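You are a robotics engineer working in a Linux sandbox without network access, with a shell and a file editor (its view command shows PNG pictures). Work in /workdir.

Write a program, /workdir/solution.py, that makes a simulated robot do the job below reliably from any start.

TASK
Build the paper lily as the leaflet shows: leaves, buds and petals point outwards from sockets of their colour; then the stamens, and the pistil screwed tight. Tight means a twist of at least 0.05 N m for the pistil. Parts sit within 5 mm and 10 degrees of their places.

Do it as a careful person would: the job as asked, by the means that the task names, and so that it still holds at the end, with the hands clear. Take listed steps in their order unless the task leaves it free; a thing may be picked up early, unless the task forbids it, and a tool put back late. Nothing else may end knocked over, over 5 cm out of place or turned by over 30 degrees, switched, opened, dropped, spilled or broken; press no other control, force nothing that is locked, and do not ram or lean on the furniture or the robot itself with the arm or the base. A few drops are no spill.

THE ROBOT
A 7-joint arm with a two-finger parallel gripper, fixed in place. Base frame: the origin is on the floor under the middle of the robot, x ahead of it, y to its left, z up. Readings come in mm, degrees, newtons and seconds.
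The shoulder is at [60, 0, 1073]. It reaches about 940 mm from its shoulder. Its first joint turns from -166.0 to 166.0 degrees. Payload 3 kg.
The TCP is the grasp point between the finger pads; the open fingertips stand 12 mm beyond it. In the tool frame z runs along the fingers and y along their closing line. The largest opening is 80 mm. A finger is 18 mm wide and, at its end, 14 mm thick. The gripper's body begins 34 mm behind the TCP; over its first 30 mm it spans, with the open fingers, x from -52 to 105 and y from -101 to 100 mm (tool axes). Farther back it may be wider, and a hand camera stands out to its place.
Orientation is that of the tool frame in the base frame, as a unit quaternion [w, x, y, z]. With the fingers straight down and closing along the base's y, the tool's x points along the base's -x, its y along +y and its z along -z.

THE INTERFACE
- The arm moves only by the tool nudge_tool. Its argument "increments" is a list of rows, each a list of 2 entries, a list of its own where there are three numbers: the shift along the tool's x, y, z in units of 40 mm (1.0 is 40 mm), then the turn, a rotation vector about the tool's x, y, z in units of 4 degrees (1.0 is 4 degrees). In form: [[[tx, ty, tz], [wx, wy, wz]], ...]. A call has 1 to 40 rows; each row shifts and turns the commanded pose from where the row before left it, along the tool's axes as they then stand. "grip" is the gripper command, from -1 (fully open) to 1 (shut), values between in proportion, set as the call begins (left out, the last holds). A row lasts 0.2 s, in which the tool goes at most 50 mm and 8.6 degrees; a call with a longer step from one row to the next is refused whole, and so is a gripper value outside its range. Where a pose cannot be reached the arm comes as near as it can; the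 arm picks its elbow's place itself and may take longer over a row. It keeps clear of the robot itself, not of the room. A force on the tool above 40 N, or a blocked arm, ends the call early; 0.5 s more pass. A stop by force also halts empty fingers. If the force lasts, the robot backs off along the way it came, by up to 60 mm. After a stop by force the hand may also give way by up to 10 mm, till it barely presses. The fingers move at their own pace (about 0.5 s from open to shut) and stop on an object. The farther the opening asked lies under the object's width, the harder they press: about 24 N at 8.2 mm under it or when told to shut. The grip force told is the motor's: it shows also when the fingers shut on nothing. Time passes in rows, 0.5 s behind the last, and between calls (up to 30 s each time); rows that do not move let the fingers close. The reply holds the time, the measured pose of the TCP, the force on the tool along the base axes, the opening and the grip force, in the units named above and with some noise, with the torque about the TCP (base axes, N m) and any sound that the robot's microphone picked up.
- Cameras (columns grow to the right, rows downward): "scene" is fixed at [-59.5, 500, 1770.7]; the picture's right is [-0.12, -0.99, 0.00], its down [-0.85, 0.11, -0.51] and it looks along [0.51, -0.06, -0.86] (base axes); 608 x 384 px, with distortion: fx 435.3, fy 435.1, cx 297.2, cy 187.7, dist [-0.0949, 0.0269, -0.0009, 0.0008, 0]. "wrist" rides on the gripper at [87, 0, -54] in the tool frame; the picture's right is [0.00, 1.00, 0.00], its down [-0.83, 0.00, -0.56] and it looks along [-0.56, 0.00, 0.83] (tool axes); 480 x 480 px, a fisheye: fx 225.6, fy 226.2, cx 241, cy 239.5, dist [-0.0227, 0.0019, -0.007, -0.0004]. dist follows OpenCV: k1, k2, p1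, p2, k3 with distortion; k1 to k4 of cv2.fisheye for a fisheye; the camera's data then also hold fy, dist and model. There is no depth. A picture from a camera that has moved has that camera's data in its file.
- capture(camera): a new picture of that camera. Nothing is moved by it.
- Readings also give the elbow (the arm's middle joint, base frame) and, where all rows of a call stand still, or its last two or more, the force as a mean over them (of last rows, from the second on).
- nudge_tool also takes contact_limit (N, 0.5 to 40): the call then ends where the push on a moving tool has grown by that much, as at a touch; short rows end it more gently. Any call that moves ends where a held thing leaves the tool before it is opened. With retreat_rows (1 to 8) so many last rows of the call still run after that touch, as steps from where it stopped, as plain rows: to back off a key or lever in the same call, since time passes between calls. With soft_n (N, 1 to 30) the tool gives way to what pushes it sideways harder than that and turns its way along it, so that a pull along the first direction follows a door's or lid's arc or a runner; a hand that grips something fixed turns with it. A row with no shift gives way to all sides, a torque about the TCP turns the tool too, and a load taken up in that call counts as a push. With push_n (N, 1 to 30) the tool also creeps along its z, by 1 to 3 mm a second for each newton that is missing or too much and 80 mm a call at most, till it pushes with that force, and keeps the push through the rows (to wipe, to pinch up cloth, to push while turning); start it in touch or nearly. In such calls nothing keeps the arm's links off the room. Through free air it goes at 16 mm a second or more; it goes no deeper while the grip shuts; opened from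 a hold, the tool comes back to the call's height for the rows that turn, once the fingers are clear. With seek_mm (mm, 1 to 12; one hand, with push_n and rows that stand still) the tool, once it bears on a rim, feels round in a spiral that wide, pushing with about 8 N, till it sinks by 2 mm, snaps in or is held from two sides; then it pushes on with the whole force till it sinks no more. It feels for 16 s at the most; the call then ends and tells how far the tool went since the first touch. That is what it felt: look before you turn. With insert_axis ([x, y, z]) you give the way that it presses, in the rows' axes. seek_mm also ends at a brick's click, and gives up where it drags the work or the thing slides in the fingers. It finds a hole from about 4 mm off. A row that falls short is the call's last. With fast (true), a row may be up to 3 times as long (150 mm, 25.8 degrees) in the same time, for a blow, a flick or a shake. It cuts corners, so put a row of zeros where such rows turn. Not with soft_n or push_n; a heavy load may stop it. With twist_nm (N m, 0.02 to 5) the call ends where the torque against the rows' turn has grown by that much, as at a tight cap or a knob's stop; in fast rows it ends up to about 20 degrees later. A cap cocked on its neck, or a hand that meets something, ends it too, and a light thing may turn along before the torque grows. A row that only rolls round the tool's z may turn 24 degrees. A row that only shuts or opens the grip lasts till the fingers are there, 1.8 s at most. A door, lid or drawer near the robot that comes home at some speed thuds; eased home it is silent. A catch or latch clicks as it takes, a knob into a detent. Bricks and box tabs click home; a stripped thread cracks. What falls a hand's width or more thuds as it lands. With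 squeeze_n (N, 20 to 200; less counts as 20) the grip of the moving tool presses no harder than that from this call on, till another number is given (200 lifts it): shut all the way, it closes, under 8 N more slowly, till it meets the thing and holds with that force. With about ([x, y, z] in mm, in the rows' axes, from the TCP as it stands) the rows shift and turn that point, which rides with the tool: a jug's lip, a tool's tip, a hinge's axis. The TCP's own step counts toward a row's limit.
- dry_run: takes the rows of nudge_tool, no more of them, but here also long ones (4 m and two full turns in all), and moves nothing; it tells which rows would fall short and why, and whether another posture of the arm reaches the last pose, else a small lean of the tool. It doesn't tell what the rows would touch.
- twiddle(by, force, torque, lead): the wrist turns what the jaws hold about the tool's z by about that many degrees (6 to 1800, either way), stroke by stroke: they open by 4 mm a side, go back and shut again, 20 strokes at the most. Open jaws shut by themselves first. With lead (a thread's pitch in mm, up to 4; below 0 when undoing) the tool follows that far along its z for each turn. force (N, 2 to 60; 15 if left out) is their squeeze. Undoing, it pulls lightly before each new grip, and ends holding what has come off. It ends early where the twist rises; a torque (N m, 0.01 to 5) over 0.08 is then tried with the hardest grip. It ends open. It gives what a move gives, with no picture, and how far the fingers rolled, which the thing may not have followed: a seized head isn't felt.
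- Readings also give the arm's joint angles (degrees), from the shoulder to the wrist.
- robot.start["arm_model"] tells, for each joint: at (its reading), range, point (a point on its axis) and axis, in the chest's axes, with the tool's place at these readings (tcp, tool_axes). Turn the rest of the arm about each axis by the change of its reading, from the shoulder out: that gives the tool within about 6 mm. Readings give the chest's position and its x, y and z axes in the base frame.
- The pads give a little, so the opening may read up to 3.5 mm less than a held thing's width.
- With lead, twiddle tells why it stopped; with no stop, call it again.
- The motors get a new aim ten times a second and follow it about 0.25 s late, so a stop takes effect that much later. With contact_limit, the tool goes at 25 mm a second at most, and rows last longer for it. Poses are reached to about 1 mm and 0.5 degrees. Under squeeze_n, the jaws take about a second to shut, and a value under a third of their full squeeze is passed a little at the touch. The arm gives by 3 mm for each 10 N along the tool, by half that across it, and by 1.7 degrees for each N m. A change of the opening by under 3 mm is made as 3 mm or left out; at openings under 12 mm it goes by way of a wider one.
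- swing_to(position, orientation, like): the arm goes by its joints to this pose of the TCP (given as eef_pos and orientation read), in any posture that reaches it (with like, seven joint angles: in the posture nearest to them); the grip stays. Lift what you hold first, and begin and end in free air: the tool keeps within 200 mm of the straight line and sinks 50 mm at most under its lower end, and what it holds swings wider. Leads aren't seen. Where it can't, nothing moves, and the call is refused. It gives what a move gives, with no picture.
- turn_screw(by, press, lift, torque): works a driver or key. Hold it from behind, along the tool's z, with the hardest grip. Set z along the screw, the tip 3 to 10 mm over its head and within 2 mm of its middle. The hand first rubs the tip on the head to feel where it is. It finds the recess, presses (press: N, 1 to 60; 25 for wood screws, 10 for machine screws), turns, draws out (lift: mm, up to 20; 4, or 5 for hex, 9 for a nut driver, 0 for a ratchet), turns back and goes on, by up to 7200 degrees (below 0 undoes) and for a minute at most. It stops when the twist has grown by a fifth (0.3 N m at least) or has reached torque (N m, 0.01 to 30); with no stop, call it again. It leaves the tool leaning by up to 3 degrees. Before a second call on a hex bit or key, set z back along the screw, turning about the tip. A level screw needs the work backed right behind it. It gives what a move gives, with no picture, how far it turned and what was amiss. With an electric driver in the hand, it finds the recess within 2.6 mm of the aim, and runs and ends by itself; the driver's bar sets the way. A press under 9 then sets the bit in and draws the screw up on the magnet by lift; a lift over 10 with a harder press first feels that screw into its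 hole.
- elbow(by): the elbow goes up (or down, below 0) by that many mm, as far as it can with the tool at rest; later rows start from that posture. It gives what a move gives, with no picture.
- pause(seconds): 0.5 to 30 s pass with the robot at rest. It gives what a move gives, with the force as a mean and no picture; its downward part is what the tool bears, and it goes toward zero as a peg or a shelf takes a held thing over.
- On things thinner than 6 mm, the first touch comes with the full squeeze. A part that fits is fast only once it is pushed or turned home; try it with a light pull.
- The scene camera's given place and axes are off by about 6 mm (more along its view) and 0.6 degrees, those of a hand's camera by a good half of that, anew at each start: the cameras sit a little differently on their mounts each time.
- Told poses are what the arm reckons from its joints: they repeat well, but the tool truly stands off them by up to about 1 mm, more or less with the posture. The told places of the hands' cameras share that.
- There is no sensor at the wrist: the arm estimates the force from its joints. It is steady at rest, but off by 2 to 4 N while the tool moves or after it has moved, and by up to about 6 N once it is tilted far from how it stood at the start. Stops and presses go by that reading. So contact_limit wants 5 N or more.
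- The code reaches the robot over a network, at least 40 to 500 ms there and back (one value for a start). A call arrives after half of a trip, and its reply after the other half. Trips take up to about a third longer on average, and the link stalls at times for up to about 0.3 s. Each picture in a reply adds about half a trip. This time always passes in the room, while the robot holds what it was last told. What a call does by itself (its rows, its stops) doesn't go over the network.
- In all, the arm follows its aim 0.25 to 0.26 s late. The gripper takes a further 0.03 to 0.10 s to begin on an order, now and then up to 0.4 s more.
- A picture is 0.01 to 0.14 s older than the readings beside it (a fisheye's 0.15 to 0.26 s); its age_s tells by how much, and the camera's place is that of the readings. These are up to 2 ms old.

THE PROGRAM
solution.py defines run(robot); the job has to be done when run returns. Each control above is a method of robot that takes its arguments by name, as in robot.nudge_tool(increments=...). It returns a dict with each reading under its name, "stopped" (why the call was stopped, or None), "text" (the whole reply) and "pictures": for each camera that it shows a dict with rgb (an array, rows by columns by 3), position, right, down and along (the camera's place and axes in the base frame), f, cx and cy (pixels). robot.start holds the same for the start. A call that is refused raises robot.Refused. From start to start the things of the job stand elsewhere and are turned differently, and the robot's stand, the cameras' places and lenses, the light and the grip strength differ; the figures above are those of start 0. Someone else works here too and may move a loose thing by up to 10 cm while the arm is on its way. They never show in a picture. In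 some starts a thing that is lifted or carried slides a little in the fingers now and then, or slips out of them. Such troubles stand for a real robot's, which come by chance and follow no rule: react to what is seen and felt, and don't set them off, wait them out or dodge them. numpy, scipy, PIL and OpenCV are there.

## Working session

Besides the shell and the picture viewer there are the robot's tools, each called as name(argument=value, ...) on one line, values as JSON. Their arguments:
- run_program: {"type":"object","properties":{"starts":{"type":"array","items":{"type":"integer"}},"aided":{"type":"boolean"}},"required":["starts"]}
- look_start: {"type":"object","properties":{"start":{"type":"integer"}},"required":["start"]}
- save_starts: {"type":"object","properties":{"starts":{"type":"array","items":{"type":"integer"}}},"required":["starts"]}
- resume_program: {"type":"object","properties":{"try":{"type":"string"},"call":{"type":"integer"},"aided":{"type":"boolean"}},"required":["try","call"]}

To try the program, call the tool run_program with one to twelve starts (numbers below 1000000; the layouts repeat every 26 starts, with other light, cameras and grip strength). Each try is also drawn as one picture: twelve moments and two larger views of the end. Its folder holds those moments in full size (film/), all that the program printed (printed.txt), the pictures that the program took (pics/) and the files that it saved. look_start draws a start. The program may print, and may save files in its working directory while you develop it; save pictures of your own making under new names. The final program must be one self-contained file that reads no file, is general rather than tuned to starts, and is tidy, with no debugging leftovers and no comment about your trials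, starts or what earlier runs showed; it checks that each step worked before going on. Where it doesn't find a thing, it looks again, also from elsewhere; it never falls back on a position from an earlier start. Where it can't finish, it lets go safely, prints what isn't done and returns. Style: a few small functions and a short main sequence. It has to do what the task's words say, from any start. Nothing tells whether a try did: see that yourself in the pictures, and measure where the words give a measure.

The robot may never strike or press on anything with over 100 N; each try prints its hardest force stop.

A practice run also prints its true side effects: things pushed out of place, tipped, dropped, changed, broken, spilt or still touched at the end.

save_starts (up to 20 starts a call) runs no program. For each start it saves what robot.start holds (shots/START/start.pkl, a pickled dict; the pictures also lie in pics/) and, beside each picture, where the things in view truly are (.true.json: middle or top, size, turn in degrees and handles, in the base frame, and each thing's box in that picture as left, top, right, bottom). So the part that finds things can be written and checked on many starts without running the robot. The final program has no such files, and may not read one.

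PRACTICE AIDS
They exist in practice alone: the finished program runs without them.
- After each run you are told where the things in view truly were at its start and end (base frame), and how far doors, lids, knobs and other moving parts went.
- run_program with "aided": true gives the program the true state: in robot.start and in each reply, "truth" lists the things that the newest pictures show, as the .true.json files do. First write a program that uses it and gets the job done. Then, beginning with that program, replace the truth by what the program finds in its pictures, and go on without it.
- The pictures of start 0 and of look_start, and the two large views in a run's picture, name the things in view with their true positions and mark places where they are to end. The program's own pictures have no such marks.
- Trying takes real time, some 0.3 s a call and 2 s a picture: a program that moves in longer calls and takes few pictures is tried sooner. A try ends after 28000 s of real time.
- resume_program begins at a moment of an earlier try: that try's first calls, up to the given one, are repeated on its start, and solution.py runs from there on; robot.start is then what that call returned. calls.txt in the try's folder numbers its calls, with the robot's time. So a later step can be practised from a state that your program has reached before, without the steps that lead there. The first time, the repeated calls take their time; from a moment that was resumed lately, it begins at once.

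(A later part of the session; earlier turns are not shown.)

```bash
cd /workdir && ./tr 048
```

```text
048_start15 moves 27: c637 pink gone;c693 pink gone;c824 pink sits badly in fingers;c869 stand gone;c916 stand gone;
048_start17 moves 24: 
048_start18 moves 22: c707 place is out of reach;c1127 pistil slipped;
048_start19 moves 25: c782 stand gone;
048_start20 moves 45: c412 stopped in row 2: held thing left tool; commanded pose is now measured one;c413 bud slipped;c728 red gone;c823 stand gone;c1164 pistil slipped;c1257 pistil gone;c1499 pistil gone;c1677 fingers missed pistil;c1762 fingers missed pistil;c1852 fingers missed pistil;c1938 fingers missed pistil;c2028 fingers missed pistil;c2210 fingers missed pistil;c2303 fingers missed pistil;c2401 fingers missed pistil;c2494 fingers missed pistil;c2592 fingers missed pistil;c2681 fingers missed pistil;c2860 fingers missed pistil;c2955 fingers missed pistil;c3051 fingers missed pistil;c3139 fingers missed pistil;c3228 fingers missed pistil;c3320 fingers missed pistil;c3409 fingers missed pistil;c3504 fingers missed pistil;c3606 fingers missed pistil;c3695 fingers missed pistil;
048_start21 moves 19: c78 leaf slipped;c510 pink gone;
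```

View /workdir/runs/048_start18/film.png

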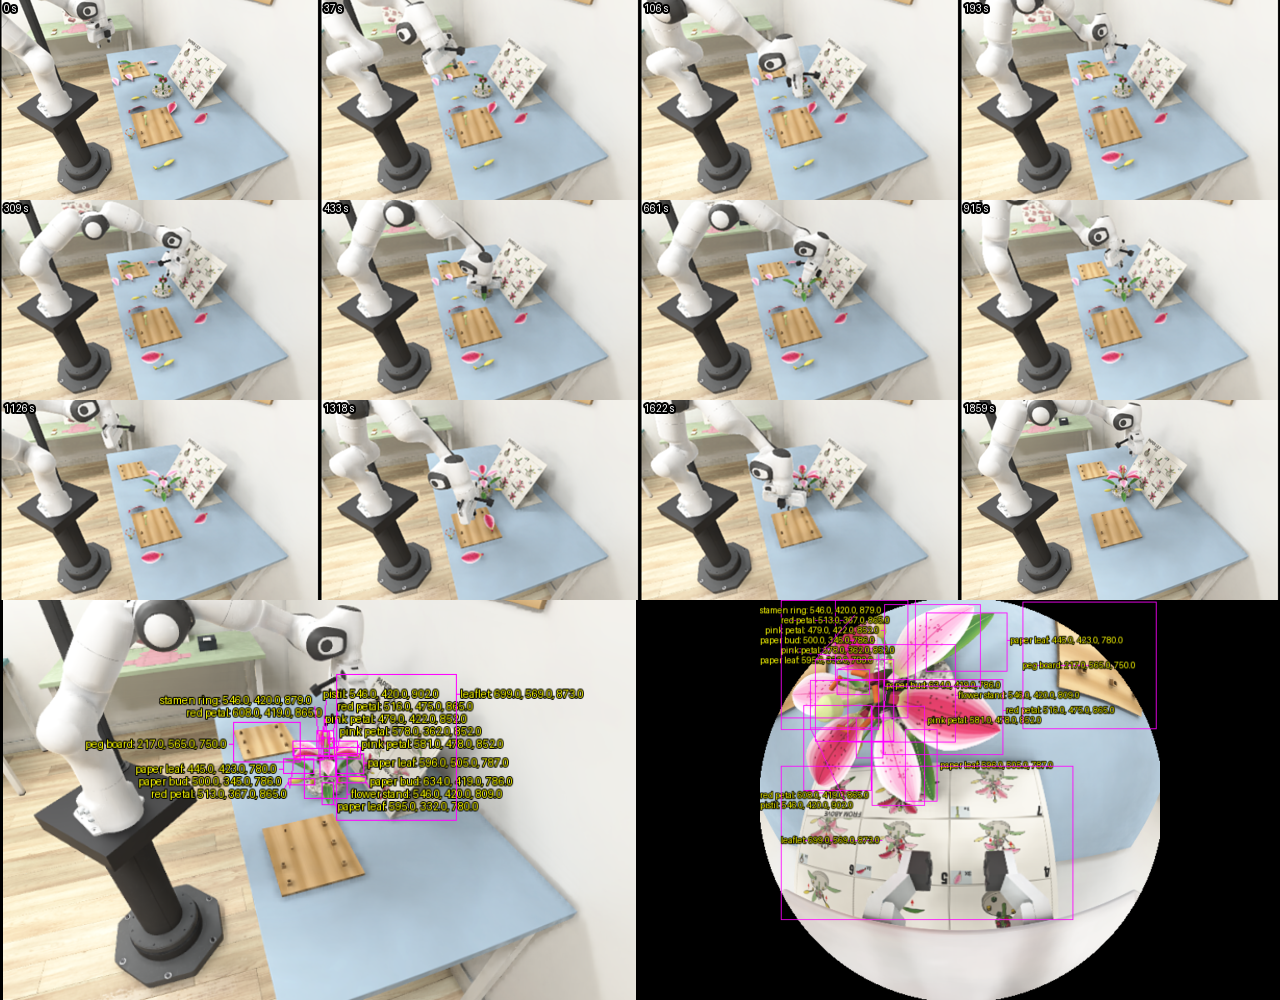

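View /workdir/runs/048_start20/film.png

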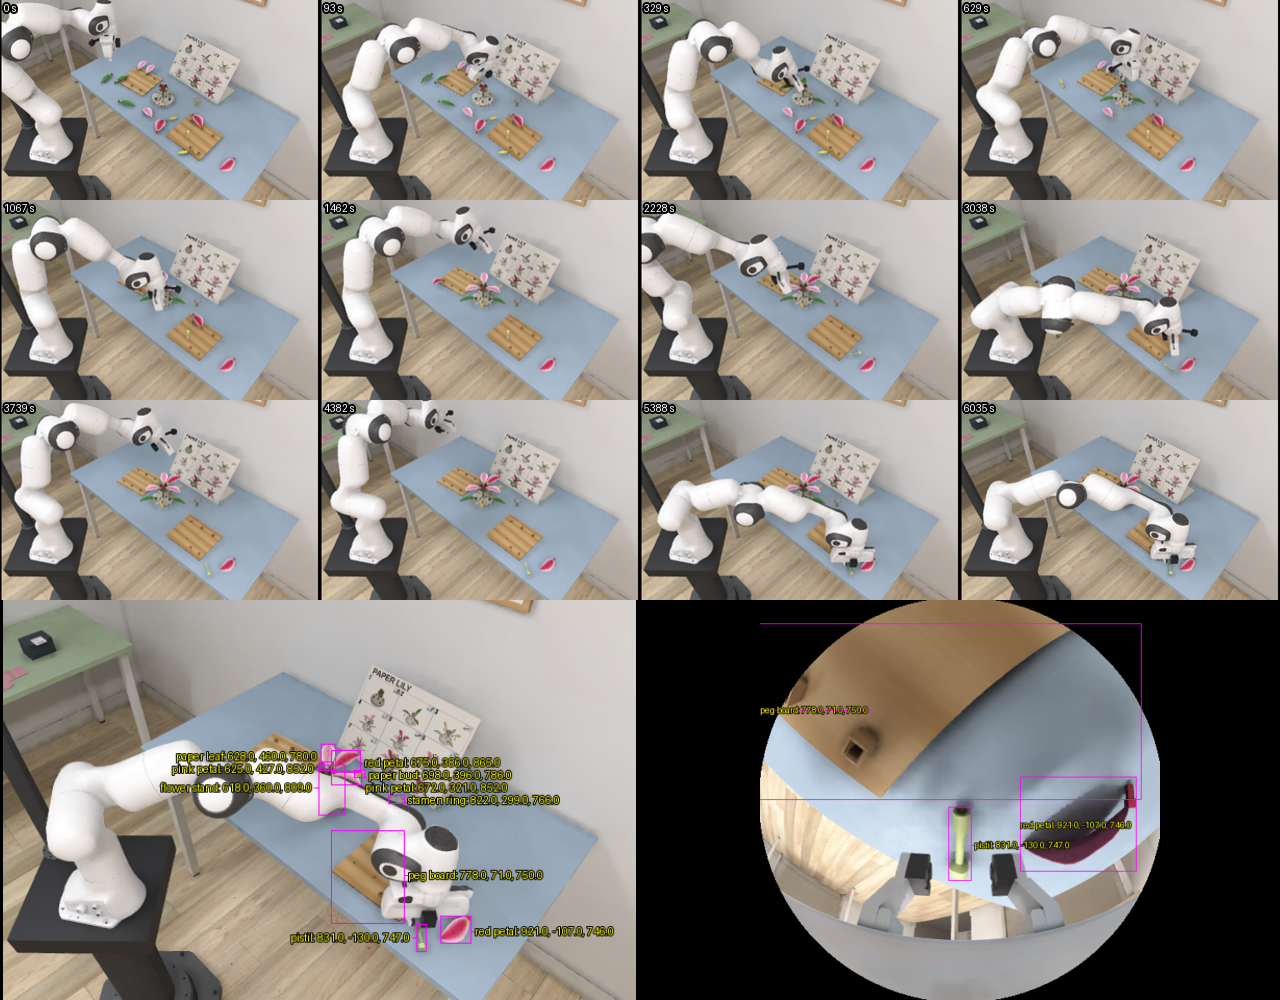

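```bash
cd /workdir && cat src/p6_moves.py
```

```text
# ---------------------------------------------------------------- getting about

def raised(tool, height):
    """A tool pose at another height, drawn in or pushed out as far as the arm's reach asks for."""
    tool = shift(0, 0, height - tool[2, 3]) @ tool
    outward = heading(azimuth(tool[:3, 3] - SHOULDER))
    while tool[2, 3] > 950 and stretch(tool) > 705:
        tool = shift(-5 * outward) @ tool
    while stretch(tool) < 255:
        tool = shift(5 * outward) @ tool
    return tool


def crossing(arm, goal, height):
    """Tool poses across the table at a height, turning as the joints do, and the joint angles on the way."""
    start, end = raised(arm.aim, height), raised(goal, height)
    here, there = arm.joints.solve(start, arm.angles), arm.joints.solve(end, arm.joints.solve(goal))
    if here is None or there is None:
        return [], []
    count = int(max(apart(start, end)[0] / 40, abs(there - here).max() / 7)) + 2
    angles = np.linspace(here, there, count)
    arc = np.linspace(*((radius(pose[:3, 3]), azimuth(pose[:3, 3] - SHOULDER)) for pose in (start, end)), count)
    poses = [placed(pose, (*SHOULDER[:2], height) + reach * heading(side))
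             for pose, (reach, side) in zip(arm.joints.forward(angles)[0], arc)]
    return [start, *poses[1:-1], end], angles


def swing_over(arm, goal):
    """Changes the arm's posture high over the table; by way of a plain one, if it cannot be done at once."""
    above, angles = raised(goal, 1100), arm.joints.solve(goal)
    if angles is None:
        raise Trouble("the place is out of reach")
    arm.glide(raised(arm.aim, max(arm.aim[2, 3], 950)), raised(arm.aim, 1100))
    try:
        arm.swing(above, angles)
    except Trouble:
        side = azimuth(arm.aim[:3, 3] - SHOULDER)
        plain = placed(downward(side), SHOULDER + 500 * heading(side) + 30 * Z)
        arm.swing(plain, arm.joints.solve(plain))
        arm.swing(above, angles)


def travel(arm, scene, goal):
    """Moves the hand up, across and down to a pose, keeping as low as there is room."""
    cloud = thinned(scene.cloud(), 8)
    obstacles = cKDTree(cloud)

    def clear(tool, angles):
        load = apply(tool @ arm.held.pose, arm.held.shape.corners) if arm.held else tool[None, :3, 3]
        return (slack(tool, arm.opening, cloud) >= 15 and forearm_clear(arm.joints, angles, cloud, 0)
                and load[:, 2].min() > TABLE + 15 and obstacles.query(load)[0].min() > 18)
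    for height in np.arange(max(arm.aim[2, 3], goal[2, 3]), 1200, 25):
        path, angles = crossing(arm, goal, height)
        if path and all(map(clear, path, angles)):
            rise = path[:1] if height > arm.aim[2, 3] + 1 else []
            arrived = not arm.glide(*rise, *path[1:]) and abs(arm.angles - angles[-1]).max() < 60
            break
    else:
        arrived = False
    if not arrived or arm.joints.solve(goal, arm.angles) is None:
        swing_over(arm, goal)
        arm.go(raised(goal, min(height, 1100)), step=30)
    if apart(arm.aim, goal)[0] > 1:
        arm.go(goal, step=30)


def within_reach(arm, tool, cloud):
    angles = arm.joints.solve(tool, margin=5) if 270 < stretch(tool) < 712 else None
    return angles is not None and forearm_clear(arm.joints, angles, cloud)


def look_at(arm, scene, spot, side, offset):
    """A view of a spot from above, with the camera off it by an offset and on about the given side of the hand."""
    cloud = thinned(scene.cloud(), 8)
    offset = offset - np.clip(radius(spot + offset) - 860, 0, 150) * heading(azimuth(spot - SHOULDER))
    for height, swivel, lean in product(range(160, 440, 40), (0, 40, -40, 90, -90, 180), (15, 30, 0, 45)):
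        tool = downward(side + swivel, lean)
        tool = placed(tool, spot + offset + height * Z - tool[:3, :3] @ arm.camera.mount[:3, 3])
        if stretch(tool) < 700 and slack(tool, arm.opening, cloud, 25) >= 25 and within_reach(arm, tool, cloud):
            travel(arm, scene, tool)
            return arm.look()
    raise Trouble("no place to look from")


def look_around(arm, scene, spot):
    """Views of a spot from four sides, as far as the hand gets there."""
    views = []
    for side in azimuth(spot - SHOULDER) + np.array([-20, -100, -180, -265]):
        with suppress(Trouble):
            views.append(look_at(arm, scene, spot + 90 * Z, side, 75 * heading(side)))
    return views or sweep(arm, scene)


def look_down(arm, scene, stations, height):
    """Views from some stations round the robot, given by reach and side; never quite the same ones twice."""
    views = []
    for reach, side in CHANCE.uniform(-1, 1, 2) * (20, 6) + stations:
        travel(arm, scene, placed(downward(side - 8, 25), (*SHOULDER[:2], height) + reach * heading(side)))
        views.append(arm.look())
    return views


def sweep(arm, scene):
    """Views of the whole table, as far as it is within reach."""
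    sides = azimuth((FLOOR_PLAN - SHOULDER)[scene.top & (radius(FLOOR_PLAN) < 900)].T)
    sides = np.linspace(min(sides.max() - 11, 100), max(sides.min() + 11, -100), 5)
    return look_down(arm, scene, [*product([510], sides), *product([710], sides[::-1])], 1060)


# ---------------------------------------------------------------- keeping track of things

def gather(scene, views, area):
    """Adds the parts within an area that are not accounted for."""
    for view in views:
        view.blot(view.visible, [EASEL.skin], scene.furniture[0].pose)
        for thing in (scene.stand, *scene.loose, *scene.mounted):
            coloured = [piece for piece, colour in zip(thing.shape.pieces, thing.shape.colours) if colour != "stone"]
            view.blot(view.unexplained, coloured, thing.pose)
    area = area & scene.bare
    levels = [(shape, area, MARKS[shape][3]) for shape in MARKS]
    if scene.mounted:  # a part may have fallen on the flower
        levels += [(shape, area & footprint(scene.stand.middle[None], 150), range(35, 180, 15)) for shape in MARKS]
    for shape, region, heights in levels:
        if count := scene.missing(shape) - len(scene.spare(shape)):
            known = [part for part in scene.things() if part.shape is shape]
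            scene.loose += find_parts(shape, count, views, region, heights, known)


def survey(arm, scene):
    """Finds the furniture, and all else on the table that is not accounted for."""
    if not scene.stand:
        scene.top = find_table(look_down(arm, scene, [(450, -60), (450, 0), (450, 60)], 1170))
    views = sweep(arm, scene)
    if not scene.stand:
        calibrate(arm.camera, views)
    scene.top = find_table(views)
    leaflet, boards = find_furniture(views, scene.top)
    scene.furniture = [leaflet, *boards]
    scene.stand = scene.stand or Thing(STAND, find_stand(STAND, views, scene.top & scene.bare)[0])
    gather(scene, views + (locate_stand(arm, scene) if scene.mounted else []), True)
    scene.furniture += [holder for board in boards for holder in find_holders(views, board)]


def locate_stand(arm, scene):
    """Measures the stand from four sides, and follows it if it has moved. Returns the views."""
    for _ in range(4):
        spot, flower = scene.stand.pose[:3, 3], scene.flower()
        views = look_around(arm, scene, spot)
        pose, quality = track(flower, scene.stand.pose, views, (2, 2, 0.3, 0.03, 0.03, 2))
        if quality < 0.5:
            found = find_stand(flower, views, footprint(spot[None], 160))
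            pose, quality = found if found[1] > quality else (pose, quality)
        if quality < 0.3:
            pose = find_stand(flower, sweep(arm, scene), scene.top & scene.bare)[0]
        scene.move_stand(pose)
        if quality > 0.3 and np.linalg.norm(pose[:3, 3] - spot) < 15:
            return views
    raise Trouble("the stand is not to be seen")


def settled(scene, part, pose, views):
    """A fitted pose, corrected by what the part rests on. A lying pistil's is unrolled, as its flats do not show."""
    shape, corners = part.shape, apply(pose, part.shape.corners)
    if corners[:, 2].min() > TABLE + 2 and gap_in_plan(corners, scene.cloud(part)) > 4:
        lower, quality = refine(shape, grounded(shape, pose), views, (3, 3, 0.3, 3, 3, 3), (4, 3, 2, 1.5))
        pose = lower if quality > 0.4 else pose
    if shape is PISTIL and tilt(pose) > 30:
        return pose @ turn(Z, azimuth(pose[2]) + 90)
    height = apply(pose, PEG[0])[:, 2].min() - TABLE
    if shape in RESTING and height < 15 and tilt(pose) < 90:  # the peg's end is on the table or on a board
        return shift(0, 0, round(height, -1) - height) @ pose
    return pose


def find_again(scene, part, views):
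    """The pose of a part about its last place, and how well it fits."""
    pose, quality = track(part.shape, part.pose, views, part.doubt)
    quality -= absurdity(part.shape, pose)
    if quality > 0.75:
        return pose, quality
    found = search(part.shape, apply(pose, MARKS[part.shape][0]), views)
    margin = 0.3 if quality > 0.3 and scene.sits(Thing(part.shape, pose)) else 0.1
    return found if found[1] > quality + margin else (pose, quality)


def inspect(arm, scene, part):
    """Measures a loose part from close by and returns the views. If it is not there, it is sought nearby."""
    side, views = azimuth(part.middle - SHOULDER), []
    for offset in (55 * heading(side + 90), 100 * heading(side + 30)):
        pair = [look_at(arm, scene, part.middle, side, sign * offset) for sign in (-1, 1)]
        scene.follow(pair, part.middle)
        views += [view.behind(scene.stand, *scene.mounted) for view in pair]
        pose, quality = find_again(scene, part, views)
        if quality > 0.65:
            break
    if quality > 0.4:
        part.pose = settled(scene, part, pose, views)
        return views
    seek(arm, scene, part)
    raise Trouble(f"the {part.shape.name} is not where it was")


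def seek(arm, scene, part):
    """Forgets a part, and looks for what lies about its last place."""
    scene.loose.remove(part)
    gather(scene, look_around(arm, scene, part.middle), footprint(part.middle[None], 170))


def find_swung(shape, pose, view):
    """The likeliest pose of a held part that has swung or slid far between the pads."""
    starts = [shift(slide * Z) @ pivoted(7 * Z, Y, angle) @ pose for angle, slide in product(range(-88, 89, 8), (0, 4))]
    poses, qualities = zip(*(refine(shape, start, [view], (3, 0.6, 3, 2, 5, 2), WIDE, held=True) for start in starts))
    return poses[np.argmax(qualities + agreement(shape, view.tool @ poses, [view]))]


def fit_held(arm, view, fit):
    """The held part's pose in the tool frame, and how well it fits a view."""
    pose, doubt = arm.grasp, np.repeat([0.6, 2.0], 3)
    if arm.opening < 8.6 and abs(pose[1, 1]) > 0.7:  # a collar that is pressed flat can only move along the pads
        pose = twisted(pose, np.r_[-pose[1, 3] * Y, np.degrees(np.cross(pose[:3, 1], Y)) * np.sign(pose[1, 1])])
        doubt[[1, 3, 5]] /= 5
    return fit(arm.held.shape, pose, [view], doubt, held=True)


def see_held(arm):
    """Measures how the part sits in the fingers, out in the open. Returns the view past it, and how well it shows."""
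    view, part = arm.look(), arm.held
    pose, quality = fit_held(arm, view, track)
    part.pose = pose if quality > 0.3 else find_swung(part.shape, arm.grasp, view)
    if (apart(arm.grasp, part.pose) > (1.5, 4)).any():
        arm.grasp = part.pose
    return view.behind(Thing(part.shape, view.tool @ part.pose)), quality


# ---------------------------------------------------------------- handling parts

def pick(arm, scene, part, grip, views):
    """Brings the fingers round a part, and takes it."""
    planned = part.pose @ grip.tool
    arm.open(grip.opening)
    travel(arm, scene, planned @ shift(0, 0, -HOVER))
    view = arm.look().behind(scene.stand, *scene.mounted)
    pose, quality = refine(part.shape, part.pose, [view], (2, 4))
    if quality < 0.3 or np.linalg.norm(apply(pose - part.pose, part.shape.middle)) > 7:
        raise Trouble(f"the {part.shape.name} is not under the fingers")
    part.pose = refine(part.shape, part.pose, views + [view], part.doubt, (4, 3, 2, 1.5))[0]
    tool = part.pose @ grip.tool
    if slack(tool, grip.opening, scene.cloud(part), 0) < -1.2:  # no room to lean as the closer look asks for
        tool = placed(planned, apply(tool, 8 * Z)) @ shift(0, 0, -8)
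    arm.settle(tool @ shift(0, 0, -14))
    arm.glide(tool, step=3, contact_limit=8)
    part.doubt = LYING
    if apart(arm.pose, tool)[0] > 3:
        raise Trouble(f"the fingers meet something on the way to the {part.shape.name}")
    take_hold(arm, scene, part, grip, view)


def pinch(arm, part, grip):
    """Shuts the fingers on a part; once more and a little higher, if their tips catch the rim of its socket."""
    force = 20 if part.shape in (BUD, STAMENS) else 25
    arm.shut(force)
    if part.plugged and arm.opening > grip.width + 1.5:
        arm.open(grip.opening)
        arm.settle(shift(0, 0, 1.2) @ arm.pose)
        arm.shut(force)
    if abs(arm.opening - grip.width) > 4:
        arm.open(grip.opening + 4)
        raise Trouble(f"the fingers missed the {part.shape.name}")


def take_hold(arm, scene, part, grip, before):
    """Takes a part, lifts it and looks at how it sits."""
    pinch(arm, part, grip)
    scene.loose.remove(part)
    arm.held, place, plugged = part, part.pose, part.plugged
    arm.grasp = part.pose = inverse(arm.pose) @ place
    if plugged:  # a peg that leans in its socket would jam
        peg = place @ shift(-8 * Z)
        arm.go(placed(turn(Z, azimuth(peg[:3, 0])), peg[:3, 3]) @ inverse(peg) @ arm.aim, step=1.5, rest=1)
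    arm.go(shift(0, 0, 20) @ arm.aim, step=3 if plugged else 5)
    arm.go(shift(0, 0, 20) @ arm.aim, step=15)
    after, quality = see_held(arm)
    if plugged and place[2, 3] < TABLE + 30 and scene.boards and not board_stayed(scene, part, before, after):
        arm.glide(shift(0, 0, -40) @ arm.aim, step=2)
        let_go(arm, scene, place)
        raise Trouble(f"the {part.shape.name} sticks in its holder")
    if quality < 0.3:
        raise Trouble(f"the {part.shape.name} sits badly in the fingers")
    arm.grasp = part.pose


def board_stayed(scene, part, before, after):
    """Whether the board stayed behind: it shows in its place in two views, or the part's peg shows bare."""
    board = min(scene.boards, key=lambda board: apart(board.pose, after.tool)[0])
    first, second = (refine(BOARD, board.pose, [view], np.divide(FLAT, 4))[1] for view in (before, after))
    peg = Shape("peg", (part.shape.colours[-1], PEG[:1]))
    return second > first * (0.8 - agreement(peg, (after.tool @ part.pose)[None], [after])[0])


def held_grip(arm):
    return Grip(inverse(arm.held.pose), arm.opening + 0.5, 0)


def give_up(arm, scene, pose):
    """Counts the held part as loose again, in the pose in which it is expected to end."""
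    part, arm.held = arm.held, None
    part.pose = pose
    scene.loose.append(part)
    return part


def let_go(arm, scene, pose):
    """Opens the fingers a little and backs away along them."""
    give_up(arm, scene, pose)
    arm.open(max(arm.opening + RELEASE + 0.5, 13))
    arm.go(arm.aim @ shift(0, 0, -HOVER), step=8)


def check_holder(arm, scene, site):
    """Measures the holder of a site from above, and forgets it if it does not show as an empty one."""
    holder, spot = site.socket, site.pose[:3, 3]
    view = look_at(arm, scene, spot, azimuth(spot - SHOULDER), 0 * Z)
    pose, quality = refine(HOLDER, holder.pose, [view], (3, 3, 0.1, 0.01, 0.01, 0.01), (5, 3, 2, 1.5))
    if quality < 0.18:
        scene.furniture.remove(holder)
        raise Trouble("the holder is not where it was")
    holder.pose = pose


def locate_seat(arm, scene, site, view, height):
    """Measures a socket in a view from above and in a second one, with the held part at a height over it."""
    base, pose = site.socket, site.socket.pose
    if base is scene.stand:
        pose, quality = track(scene.flower(), pose, [view], (1, 1, 0.2, 0.02, 0.02, 1))
        if quality < 0.3:
            raise Trouble("the stand is not where it was")
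    arm.settle(shift(0, 0, height) @ pose @ site.seat @ held_grip(arm).tool)
    close = arm.look().behind(Thing(site.shape, arm.pose @ arm.held.pose))
    views = [view.behind(*scene.mounted), close.behind(*scene.mounted)]
    pose = refine(base.shape, pose, views, (1, 1, 0.4, 0.02, 0.02, 0.7), (4, 3, 2, 1.5))[0]
    if base is scene.stand:
        scene.move_stand(shift(0, 0, base.pose[2, 3] - pose[2, 3]) @ pose)
    return pose @ site.seat


def hover(arm, scene, site, height):
    """Holds the part at a height over its socket and measures it. Returns the view, and how well the part shows."""
    travel(arm, scene, shift(0, 0, height) @ site.socket.pose @ site.seat @ held_grip(arm).tool)
    view, quality = see_held(arm)
    if quality < 0.3:
        raise Trouble(f"the {site.shape.name} sits badly in the fingers")
    return view, quality


def likely_spots(scene, site, grasp):
    """Spots round the measured middle of a socket, and the odds that the peg goes in at each."""
    spots = np.mgrid[-4:4.1:0.25, -4:4.1:0.25].reshape(2, -1).T
    sight = unit(apply(inverse(grasp), LENS))[:2]  # the camera tells least about what is off along its view
    astray = spots - (1.0 * (site.shape is LEAF and site.socket is scene.stand), 0)
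    return spots, np.exp(-(astray ** 2).sum(1) / 3 + (astray @ sight) ** 2 / 5)


def insert(arm, scene, site):
    """Lowers the held part into a socket or on to the stud, and lets it go if it went in.

    The rim slopes, so the height at which a try is stopped tells how far off the middle it was.
    A part that is hidden down in the flower is lifted and looked at, and put back the same way if it was in.
    """
    lead, grasp, width, entered = LEADS.get(site.shape, 11), arm.held.pose, arm.opening, False
    limit = 6.5 if site.shape is BUD and width > 9 else 9
    spots, odds = likely_spots(scene, site, grasp)

    def inside(offset):
        return offset[2] < lead - 3.7 and np.linalg.norm(offset[:2]) < 3.5 and abs(arm.opening - width) < 1
    view, shown = hover(arm, scene, site, lead + 60)
    for _ in range(9):
        grip, spot = held_grip(arm), spots[odds.argmax()]
        if site.gap(grip) == np.inf or apart(grasp, arm.held.pose)[1] > 10:
            return
        seat = locate_seat(arm, scene, site, view, lead + 12)
        tool, last = seat @ shift(spot, 0) @ grip.tool, np.clip(3, site.gap(grip) - 1.5, site.gap(grip) + 1.5)
        arm.settle(shift(0, 0, lead + 3) @ tool, contact_limit=14)
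        arm.glide(shift(0, 0, max(last, lead - 6.5)) @ tool, step=1, contact_limit=limit, rest=1)
        low = inverse(seat) @ arm.pose
        pose, quality = fit_held(arm, arm.look().behind(scene.stand, *scene.mounted), refine)
        seen = quality > max(0.7 * shown, 0.3)
        offset = apply(low, (pose if seen else arm.held.pose)[:3, 3])
        if inside(offset) and (seen or entered or site.socket is not scene.stand):
            arm.glide(shift(0, 0, last - offset[2]) @ arm.aim, step=1.5, contact_limit=6, rest=1)
            arm.held.doubt = SOCKETED
            return let_go(arm, scene, seat)
        arm.go(shift(0, 0, 15) @ arm.aim, step=4)
        view, shown = hover(arm, scene, site, lead + 60)
        offset = apply(low, arm.held.pose[:3, 3])
        if not (entered := inside(offset)):
            miss = abs(spots - (spot + offset[:2]) / 2).max(1)
            odds *= (miss > 0.8) * (0.1 + np.exp(-0.5 * (lead - 3.3 + np.minimum(miss, 3.6) - offset[2]) ** 2))


def lay(arm, scene, site):
    """Sets the held part on the table."""
    travel(arm, scene, shift(0, 0, 40) @ site.pose @ held_grip(arm).tool)
    see_held(arm)
    tool = shift(0, 0, min(site.gap(held_grip(arm)), 25)) @ site.pose @ held_grip(arm).tool
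    arm.settle(shift(0, 0, 4) @ tool)
    arm.glide(shift(0, 0, -0.5) @ tool, step=1.5, contact_limit=8, rest=1)
    let_go(arm, scene, (site.fall or site).pose)


def put(arm, scene, sites):
    """Puts the held part at the first of some sites that takes it, or else at the best place on the table."""
    def cost(site):
        return site.put(grip) + site.effort(grip) if site.put(grip) < np.inf else np.inf

    def rests():
        part = Thing(arm.held.shape, placed(downward(0) @ arm.held.pose, arm.pose[:3, 3]))
        yield from sorted(scene.rests(part), key=cost)
    grip = held_grip(arm)
    for site in chain(sites, rests()):
        if cost(site) < np.inf:
            (insert if site.socket else lay)(arm, scene, site)
            if not arm.held:
                return
            grip = held_grip(arm)
    raise Trouble(f"there is no place for the {arm.held.shape.name}")


def way_aside(scene, part):
    """The best move of a part to a roomy place on the table."""
    return best_move(scene.source(part), list(scene.rests(part)), part.grips)


def awkwardness(scene, part, pose):
    """How poorly a part would lie in a pose: hard to grip, far off, hemmed in, or near the table's edge."""
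    site, middle = Site(part.shape, pose, scene.cloud(part), scene.joints), apply(pose, part.shape.middle)
    grip = min([20] + [grip.cost + site.take(grip) for grip in grips(part.shape) if grip.cost < 15])
    return (grip + max(radius(pose[:3, 3]) - 750, 0) / 8 + max(radius(middle) - 750, 0) / 20
            + max(50 - scene.inland(middle), 0) / 3
            - min(gap_in_plan(site.others[site.others[:, 2] > site.skin[:, 2].min() + 3], site.skin), 30) / 4)


def swings(scene, part):
    """The free ways to swing a lying part round, best first: the point it turns on, the one to push, and the angle."""
    cloud, skin, root = scene.cloud(part), thinned(part.skin, 3), part.pose[:3, 3]
    spans = np.linalg.norm(skin - root, axis=1)
    belly, tip = skin[np.where(spans > 25, skin[:, 2], np.inf).argmin()], skin[spans.argmax()]
    levers = [(belly, root), (root, belly)] + [(belly, tip)] * int(np.linalg.norm(tip - belly) > 35)
    obstacles = cKDTree(cloud[cloud[:, 2] > skin[:, 2].min() + 3])

    def room(pivot, angles):
        """The least room to other things, and to the table's edge, as the part swings."""
        poses = [pivoted(pivot, Z, angle) for angle in angles]
        return np.minimum((obstacles.query([apply(pose, skin) for pose in poses], distance_upper_bound=5)[0].min(),
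                           scene.inland(np.vstack([apply(pose, [root, belly]) for pose in poses]))), (4, 23))
    free = [(pivot, end, side * angle) for (pivot, end), side, angle in product(levers, (1, -1), (20, 35, 60, 90, 120))
            if (room(pivot, side * np.arange(5, angle + 1, 5)) > room(pivot, [0]) - (2, 5)).all()]
    return sorted(free, key=lambda way: awkwardness(scene, part, pivoted(way[0], Z, way[2]) @ part.pose)
                  + abs(way[2]) / 40 + CHANCE.uniform(0, 2 + len(part.barred)))


def stroke(arm, scene, part, swing, pusher, opening):
    """The tool's way for a swing, or None. The pusher, given as points in the tool frame, keeps low down."""
    (pivot, end, angle), cloud, skin = swing, thinned(scene.cloud(part), 3), part.skin
    trees, point = {False: cKDTree(cloud), True: cKDTree(skin)}, pusher[pusher[:, 2] > pusher[:, 2].max() - 1].mean(0)

    def free(tool, of_part=False):
        return (trees[of_part].query(apply(tool, pusher), distance_upper_bound=3)[0].min() > 1.5 + of_part
                and slack(tool, opening, skin if of_part else cloud, 0) >= 0)
    leans = (0, 20, 35, 46) if opening else (0, 15)  # leaning fingers would sweep the whole part along
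    for share, lean, swivel, height in product((0.92, 0.75), leans, (0, 30, -30, 60, -60, 90, -90), (2, 7, 12)):
        spot = pivot + share * (end - pivot)
        tool = downward(azimuth(spot - SHOULDER) + swivel, lean)
        tool = placed(tool, np.r_[(spot - apply(tool, point))[:2], TABLE + height - apply(tool, pusher)[:, 2].min()])
        arc = [shift(apply(pivoted(pivot, Z, step), spot) - spot) @ tool for step in np.sign(angle) * np.r_[-70:130:5]]
        first = next((index for index in range(14, -1, -1) if free(arc[index], True)), 14)
        path = arc[first:first + abs(angle) // 5 + 2]
        touches = first < 14 and not free(shift(0, 0, 3.5) @ tool, True)
        if touches and all(stretch(tool) < 708 and free(tool) for tool in path) and all(
                free(shift(0, 0, 30) @ tool) and within_reach(arm, tool, cloud) for tool in (path[0], path[-1])):
            return path
    return None


def push(arm, scene, part, swing, path):
    """Swings a part by a gentle stroke."""
    travel(arm, scene, shift(0, 0, 35) @ path[0])
    arm.settle(shift(0, 0, 20) @ path[0])
    arm.glide(path[0], step=3, contact_limit=6)
    arm.glide(*path[1:], step=4, contact_limit=10)
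    arm.glide(shift(path[-2][:3, 3] - path[-1][:3, 3]) @ arm.aim, shift(0, 0, 35) @ arm.aim, step=8)
    part.pose = pivoted(swing[0], Z, swing[2]) @ part.pose


def rake(arm, scene, part, swing, pistil):
    """Swings a part that is too far off for the fingers with the foot of the pistil."""
    views, move = inspect(arm, scene, pistil), way_aside(scene, pistil)
    if not move.grip:
        return coax(arm, scene, pistil)
    pick(arm, scene, pistil, move.grip, views)
    if path := stroke(arm, scene, part, swing, pistil.skin, arm.opening):
        push(arm, scene, part, swing, path)
    put(arm, scene, [move.target])


def coax(arm, scene, part):
    """Frees a part that no grip fits: takes a neighbour away, or swings the part so that it lies more handily."""
    for other in scene.loose:
        if other is not part and gap_in_plan(other.skin, part.skin) < 15 and way_aside(scene, other).grip:
            views = inspect(arm, scene, other)
            if (move := way_aside(scene, other)).grip:
                return carry(arm, scene, other, views, move)
    for swing in swings(scene, part) if not part.plugged else ():
        if path := stroke(arm, scene, part, swing, FINGERTIPS.skin, 0):
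            arm.open(0)
            push(arm, scene, part, swing, path)
            return arm.open(30)
        for pistil in scene.spare(PISTIL) if part.shape is not PISTIL else ():
            if stroke(arm, scene, part, swing, apply(inverse(grips(PISTIL)[0].tool), PISTIL.skin), 16):
                return rake(arm, scene, part, swing, pistil)
    raise Trouble(f"the {part.shape.name} lies where the hand cannot get at it")


def carry(arm, scene, part, views, move, seats=()):
    """Makes a planned move with a part. Without a plan, or after three failures, the part is coaxed instead."""
    part.barred.append(move.grip)
    if not move.grip or len(part.barred) % 4 == 0:
        return coax(arm, scene, part)
    if move.target.socket in scene.furniture:
        check_holder(arm, scene, move.target)
    pick(arm, scene, part, move.grip, views)
    put(arm, scene, [move.target, *seats])
    part.barred.clear()
```

```bash
cd /workdir && cat src/p5_scene.py; cat sm lg
```

```text
# ---------------------------------------------------------------- what is known of the table

class Scene:
    def __init__(self, joints):
        self.joints, self.top, self.stand = joints, None, None
        self.furniture, self.loose, self.mounted = [], [], []

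    @property
    def boards(self):
        return [thing for thing in self.furniture if thing.shape is BOARD]

    @property
    def bare(self):
        """The table as a map, with what may jut out over its edge and without the leaflet."""
        return footprint(FLOOR_PLAN[self.top], 30) & ~footprint(self.furniture[0].skin, 5)

    def inland(self, points):
        """How far some points are within the table's edge, at the least."""
        within, beyond = map(ndimage.distance_transform_edt, (self.top, ~self.top))
        return (within - beyond)[cell_of(points)].min() * CELL

    def things(self, *without):
        every = [self.stand, *self.furniture, *self.loose, *self.mounted]
        return [thing for thing in every if thing and thing not in without]

    def cloud(self, *without):
        return np.vstack([np.zeros(3)] + [thing.skin for thing in self.things(*without)])

    def missing(self, shape):
        return len(SEATS[shape]) - sum(part.shape is shape for part in self.mounted)

    def spare(self, shape):
        return [part for part in self.loose if part.shape is shape]

    def flower(self):
        """The stand and what is mounted on it, as one shape."""
        groups = [(colour, [apply(inverse(self.stand.pose) @ thing.pose, piece) for piece in pieces])
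                  for thing in (self.stand, *self.mounted) for colour, pieces in thing.shape.layers]
        return Shape("flower", *sorted(groups, key=lambda group: np.vstack(group[1])[:, 2].mean()))

    def move_stand(self, pose):
        change = pose @ inverse(self.stand.pose)
        for thing in (self.stand, *self.mounted):
            thing.pose = change @ thing.pose

    def move_board(self, board, pose):
        back = inverse(board.pose)
        for thing in self.furniture:
            if (abs(apply(back, thing.middle)) < 110).all():
                thing.pose = pose @ back @ thing.pose

    def follow(self, views, spot):
        """Measures the stand and the boards anew if they are next to a spot; what is on them goes along."""
        if np.linalg.norm((spot - self.stand.middle)[:2]) < 130:
            pose, quality = track(self.flower(), self.stand.pose, views, (2, 2, 0.1, 0.02, 0.02, 2))
            if quality > 0.45:
                self.move_stand(pose)
                self.review(views)
        for board in self.boards:
            if gap_in_plan(spot[None], board.skin) < 90:
                pose, quality = track(BOARD, board.pose, views, FLAT)
                if quality < 0.15:
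                    self.furniture.remove(board)
                elif quality > 0.4:
                    self.move_board(board, pose)

    def review(self, views):
        """Counts mounted parts as loose again whose colour is missing where they should show."""
        for part in list(self.mounted):
            cover = self.things(part, *self.furniture)
            if agreement(part.shape, part.pose[None], [view.behind(*cover) for view in views])[0] < -0.12:
                self.mounted.remove(part)
                self.loose.append(part)

    def places(self, shape):
        """The free poses on the stand that are meant for a shape."""
        yaws = range(0, 360, 60) if shape in (STAMENS, PISTIL) else [0]
        poses = [self.stand.pose @ seat @ turn(Z, yaw) for seat in SEATS[shape] for yaw in yaws]
        return [pose for pose in poses if all(apart(pose, part.pose)[0] > 7 for part in self.mounted)]

    def finished(self, shapes):
        """The surface of the parts of some shapes, as they will sit on the stand."""
        return np.vstack([np.zeros(3)] + [apply(self.stand.pose @ seat, shape.skin)
                                          for shape in shapes for seat in SEATS[shape]])

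    def sits(self, part):
        """Whether a part is in one of its places."""
        if part.shape in (STAMENS, PISTIL):
            return tilt(part.pose) < 8 and apart(part.pose, self.places(part.shape)[0])[0] < 4.5
        return any((apart(part.pose, pose) < (3.5, 8.5)).all() for pose in self.places(part.shape))

    def mount(self, part):
        place = min(self.places(part.shape), key=lambda pose: apart(part.pose, pose)[0])
        part.pose = placed(part.pose, place[:3, 3])
        self.loose.remove(part)
        self.mounted.append(part)

    def source(self, part):
        return Site(part.shape, part.pose, self.cloud(part), self.joints)

    def seats(self, part, shape=None):
        """The sites on the stand that are meant for a part, or for parts of another shape."""
        cloud = self.cloud(part)
        return [Site(part.shape, pose, cloud, self.joints, self.stand) for pose in self.places(shape or part.shape)]

    def holders(self, part):
        """The sites in the empty holders on the boards."""
        cloud = self.cloud(part)
        others = cKDTree(self.cloud(part, *self.furniture[1:]))
        for holder, yaw in product(self.furniture, range(0, 360, 90)):
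            pose = holder.pose @ turn(Z, yaw)
            if holder.shape is HOLDER and others.query(apply(pose, part.shape.corners))[0].min() > 12:
                yield Site(part.shape, pose, cloud, self.joints, holder, 0.5 + apart(pose, part.pose)[0] / 500)

    def spots(self, cloud):
        """A few roomy places on the table, within easy reach and away from the flower."""
        free = self.top & (np.linalg.norm((FLOOR_PLAN - self.stand.pose[:3, 3])[..., :2], axis=-1) > 190)
        free[cell_of(cloud)] = False
        merit = np.minimum(ndimage.distance_transform_edt(free) * CELL, 90) - 0.3 * np.maximum(
            abs(radius(FLOOR_PLAN) - 560) - 90, 0) - 200 * ~footprint(FLOOR_PLAN[self.top], -90)
        for _ in range(3):
            spot = FLOOR_PLAN[peak(merit)]
            merit[footprint(spot[None], 80)] = -np.inf
            yield spot

    def rests(self, part):
        """Sites on the table for a part: as it lies best, just as it is, or on its tip so that it falls upright."""
        shape, cloud = part.shape, self.cloud(part)
        plan, places = cKDTree(cloud[:, :2]), list(product(self.spots(cloud), CHANCE.uniform(0, 60) + np.r_[:360:60]))

        def sites(attitude, cost):
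            poses = (grounded(shape, shift(spot) @ turn(Z, yaw) @ attitude @ shift(-shape.middle))
                     for spot, yaw in places)
            return [Site(shape, pose, cloud, self.joints, cost=cost + apart(pose, part.pose)[0] / 1000)
                    for pose in poses if plan.query(apply(pose, shape.corners)[:, :2])[0].min() > 12]
        yield from (upright := sites(turn(Y, RESTING[shape]), 1) if shape in RESTING else [])
        yield from (site for attitude in STEADY.get(shape, ()) for site in sites(attitude, 2))
        yield from sites(turn(Z, -azimuth(part.pose[:3, 0])) @ placed(part.pose, 0 * Z), 4 if shape in RESTING else 15)
        tip = shape.corners[shape.corners[:, 0].argmax()]
        for angle, site in product((40, 62), upright):
            pose = grounded(shape, site.pose @ pivoted(tip, Y, angle))
            yield Site(shape, pose, cloud, self.joints, cost=site.cost + 4 + angle / 20, fall=site)

    def stops(self, part):
        """Sites where a part can be put down for a new grip. A bud stands up only in the socket of a petal."""
        if part.shape is BUD:
            yield from self.seats(part, RED) + self.seats(part, PINK)
        if part.shape in RESTING:
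            yield from self.holders(part)
            upright = turn(Z, azimuth(part.pose[:3, 0])) @ turn(Y, RESTING[part.shape])
            pose, cloud = grounded(part.shape, placed(upright, part.pose[:3, 3])), self.cloud(part)
            corners = apply(pose, part.shape.corners)
            if gap_in_plan(corners, cloud) > 8 and footprint(FLOOR_PLAN[self.top], -25)[cell_of(corners)].all():
                yield Site(part.shape, pose, cloud, self.joints, cost=0.5)
        yield from self.rests(part)
#!/bin/bash
# sm run from to : summary
W=${W:-120} ./lg $1 $2 $3 "carry|regrip|held-plan|TROUBLE|let_go|inspect ->|===|cl[0-9]|swing|stroke| lay |insert|SOUND|SHORT|PUSH${4:+|$4}" | sed 's/ petal//; s/take_hold -> //; s/ -0\.0/ 0/g; s/ 0\.0/ 0/g; s/\([0-9][0-9]\)\.[0-9]/\1/g; s/advance === //; s/inspect -> /@/'
#!/bin/bash
# lg run from to [pattern]
awk -v a=$2 -v b=$3 '{n=substr($1,2)+0} n>=a && n<=b' /workdir/runs/$1/log.txt | sed 's/  */ /g; s/: the force on the tool changed.*//; s/nudge_tool //; s/{.contact_limit.: \([0-9]*\)}/cl\1/; s/{.squeeze_n.: \([0-9]*\)}/sq\1/' | grep -E "${4:-.}" | cut -c1-${W:-140}
```

```bash
cd /workdir && W=150 ./sm 048_start18 0 620 | grep -v "cl8 \[" | head -90
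```

```text
c1 swing_over 
c3 swing_to {} op 80 g0 F 1.6 -1.0 0.8 
c65 @red 659 346 754 -82 19 0.2 r676 low 0
c65 carry 1.9 r-0l0o table1(744 1.5 753 -143 24 0) gap 0
c79 held-plan -0.5 0 -0.3 -0.1 0.1 -0.2
c79 lay table1(744 1.5 753 -143 24 0)
c84 let_go off 0.1 0.3 0.1 0.1 0 -0.1
c86 leaf m0 cpu60 312MB
c93 @leaf 406 578 754 -12 16 0 r690 low 0
c93 carry 8.6 r26l12i stand(498 421 776 178 0 0) gap 3.0
c108 held-plan 0.1 0 1.2 -25 2.8 -4.3
c108 lay table1(169 781 755 -161 17 0)
c117 let_go off -0.9 -0.7 2.6 -0.3 0.3 -0.1
c119 leaf m0 cpu65 312MB
c125 @leaf 169 782 754 -161 16 0.2 r769 low -0.6
c125 carry 1.7 r0l18i stand(571 462 776 58 0 0) gap 2.5
c139 held-plan -0.9 0 -0.4 0 -1.1 0.1
c139 insert stand(571 462 776 58 0 0) gap 1.8
c150 cl9 op 8.4 g22 F 0.4 -1.7 0.6 stopped in row 10
c163 cl9 op 8.4 g22 F 0.7 -0.9 1.2 stopped in row 8
c194 let_go off -0.3 0.1 2.0 0.2 -0.2 -0.2
c196 leaf m0 cpu67 312MB
c205 @leaf 570 461 777 58 -6.0 0.4 r731 low 22
c205 leaf m1 cpu67 312MB
c212 @leaf 162 507 764 46 3.6 0 r558 low 10
c212 carry 1.5 r0l18i stand(569 378 776 -60 0 0.1) gap 2.8
c229 held-plan -0.7 0 0 0 -1.2 0.1
c229 insert stand(569 378 776 -60 0 0.1) gap 1.6
c256 let_go off 1.0 -0.2 3.1 -0.1 0 0
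c258 leaf m1 cpu69 312MB
c264 @leaf 569 379 776 -61 2.3 0.1 r630 low 22
c264 leaf m2 cpu70 312MB
c271 @leaf 46 619 754 11 11 0.2 r629 low 0
c271 carry 1.7 r0l18i stand(498 422 776 179 0 0) gap 2.8
c285 held-plan -1.1 0 -0.3 0.5 -1.0 -0.3
c285 insert stand(498 422 776 179 0 0) gap 1.8
c313 cl9 op 8.4 g21 F -1.5 -1.2 2.7 stopped in row 11
c346 let_go off 1.3 -0.1 2.7 -0.2 -0.1 0
c348 leaf m2 cpu72 312MB
c354 @leaf 498 422 776 179 3.2 0.5 r575 low 22
c354 bud m3 cpu72 312MB
c361 @bud 470 324 745 -111 -0.8 79 r481 low -0.4
c361 carry 16 r-80l15i stand(537 437 855 119 0 0) gap 0
c373 held-plan -0.1 0.5 -0.5 2.0 0.7 1.0
c373 insert stand(537 437 855 119 0 0) gap 0
c385 let_go off 0.4 -0.7 1.6 -0.4 0.1 0.3
c387 bud m3 cpu75 312MB
c393 @bud 536 437 855 118 1.7 -0.5 r657 low 101
c393 carry 5.7 r0l30i stand(594 420 776 -0.7 0 0) gap 5.4
c408 held-plan -1.1 0 0.2 0.2 -0.9 -0.1
c408 insert stand(594 420 776 -0.7 0 0) gap 4.4
c437 let_go off 0.8 -0.3 3.3 0 -0.2 0.2
c439 bud m3 cpu77 312MB
c445 @bud 594 419 776 -1.2 2.7 -0.3 r710 low 22
c445 bud m4 cpu78 312MB
c452 @bud 753 -72 745 75 -1.8 81 r721 low 0.1
c452 carry 16 r-80l15i stand(536 436 855 119 0 -0.1) gap 0
c466 held-plan 0.3 0.1 -0.6 0.1 0.9 0.1
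c466 insert stand(536 436 855 119 0 -0.1) gap 0
c482 let_go off 0.1 0.5 0.9 0.1 -0.1 -0.1
c484 bud m4 cpu81 312MB
c491 @bud 536 437 855 118 2.5 -0.1 r657 low 101
c491 carry 6.4 r0l30i stand(521 379 776 -120 0 0) gap 4.7
c506 held-plan -1.4 0 -0.5 0.2 -0.9 -0.1
c506 insert stand(521 379 776 -120 0 0) gap 4.2
c516 cl9 op 8.4 g18 F 1.4 -1.4 1.3 stopped in row 9
c530 cl9 op 8.4 g18 F 0.9 -1.9 2.4 stopped in row 11
c545 cl9 op 8.4 g18 F 1.6 -1.9 0.8 stopped in row 9
c561 cl9 op 8.4 g18 F 0.8 -1.9 1.9 stopped in row 11
c591 let_go off 1.6 -0.5 4.9 0 0.1 0
c593 bud m4 cpu85 312MB
c599 @bud 520 379 776 -121 2.7 0.2 r559 low 22
c599 pink m5 cpu86 312MB
c606 @pink 301 436 754 153 15 0.1 r498 low 0
c606 carry 3.7 r0l18i stand(524 421 849 179 0 0) gap 5.6
c620 held-plan -0.1 0.1 -0.7 0.1 -2.9 -0.2
c620 insert stand(524 421 849 179 0 0) gap 6.1
```

```bash
cd /workdir && cat dev/show.py | head -70; ./lg 048_start18 194 206; grep -n "EASEL" -A6 src/p1_shapes.py | head -30
```

```text
from lib import *
SHP={s.name:s for s in [*MARKS,STAND,HOLDER,BOARD,LEAFLET,EASEL]}; SHP['flower']=STAND
def load(run):
    d=pickle.load(open('/workdir/runs/'+run+'/dump.pkl','rb')); s=d['start']
    files=sorted(glob.glob('/workdir/runs/%s/pics/*_wrist.png'%run),key=lambda p:int(os.path.basename(p).split('_')[0]))[1:]
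    def view(i):
        v=d['views'][i]; v['rgb']=v['rgb'] if 'rgb' in v else cv2.imread(files[i])[...,::-1].copy(); cam=Camera(s['pictures']['wrist'],tool_of(s)); cam.mount=v['mount']
        return View(cam,v['rgb'],v['tool'],v['opening'])
    return d,view
def scene_at(d,call):
    n,things,top=[s for s in d['scenes'] if s[0]<=call][-1]
    S=Scene(Joints(d['start'])); S.top=top
    for k,name,p in things:
        if k=='stand': S.stand=Thing(STAND,p)
        else: getattr(S,k).append(Thing(SHP[name],p))
    return S
def sheet(ims,cols,name='tmp/a.png'):
    while len(ims)%cols: ims.append(ims[0]*0)
    cv2.imwrite('/workdir/'+name,np.vstack([np.hstack(ims[i:i+cols]) for i in range(0,len(ims),cols)]))
if __name__=='__main__':
    d,view=load(sys.argv[1]); ims=[]; size=int(os.environ.get('S',330))
    for a in sys.argv[2:]:
        if a[0]=='v': view(int(a[1:])); ims.append(cv2.resize(d['views'][int(a[1:])]['rgb'][...,::-1],(size,size),interpolation=cv2.INTER_AREA)); cv2.putText(ims[-1],a,(3,14),0,.5,(0,0,255),1); continue
        f,_,k=a[1:].partition('.'); name,p0,p,vs,q,who=d['fits'][int(f)]
        for i in ([vs[int(k)]] if k else vs):
            ims.append(draw(view(i),[(SHP[name],p)],size,pad=int(os.environ.get('P',24)))); cv2.putText(ims[-1],f'f{f} v{i} {who} {q:.2f}',(3,14),0,.5,(0,0,255),1)
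    sheet(ims,min(len(ims),int(os.environ.get('C',4))))

def rawviews(run):
    import json
    f=sorted(glob.glob('/workdir/runs/%s/pics/*_wrist.png'%run),key=lambda p:int(os.path.basename(p).split('_')[0]))
    def pic(p):
        j=json.load(open(p[:-3]+'json')); j['rgb']=cv2.imread(p)[...,::-1].copy(); return j
    s=pic(f[0]); cam=Camera(s,np.eye(4)); o=pickle.load(open('/workdir/runs/043_start89/dump.pkl','rb'))['start']; cam.mount=M=Camera(o['pictures']['wrist'],tool_of(o)).mount
    def view(i):
        j=pic(f[i+1]); c=Camera(j,np.eye(4)).mount
        return View(cam,j['rgb'],c@inverse(M),10)
    return view
c194 let_go off -0.3 0.1 2.0 0.2 -0.2 -0.2
c196 advance === leaf m0 cpu67 312MB
c205 f53 follow flower v 43 44 q 0.62 (0.62 0.64) d -0.5 -0.3 0.0 0.0 -0.0 0.1
c205 f54 find_again leaf v 43 44 q 0.81 (0.81 0.86) d -0.8 -0.4 0.5 5.3 -2.7 -0.1
c205 inspect -> leaf 570.7 461.7 777.0 58.9 -6.0 0.4 r731 low 22.9
c205 advance === leaf m1 cpu67 312MB
141:EASEL = Shape("easel", ("stone", [LEAFLET.corners * (1.08, 1.04, 1.02)]), grain=7)  # the room kept round the leaflet
142-
143-
144-# How far a pose may be off, in mm and degrees, for a part that lies about and for one that was put into a socket.
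145-LYING, SOCKETED = (3, 8), (0.8, 0.8, 0.3, 2, 2, 2)
146-FLAT = (4, 4, 0.1, 0.01, 0.01, 2)  # and for a thing that stands flat
147-
```

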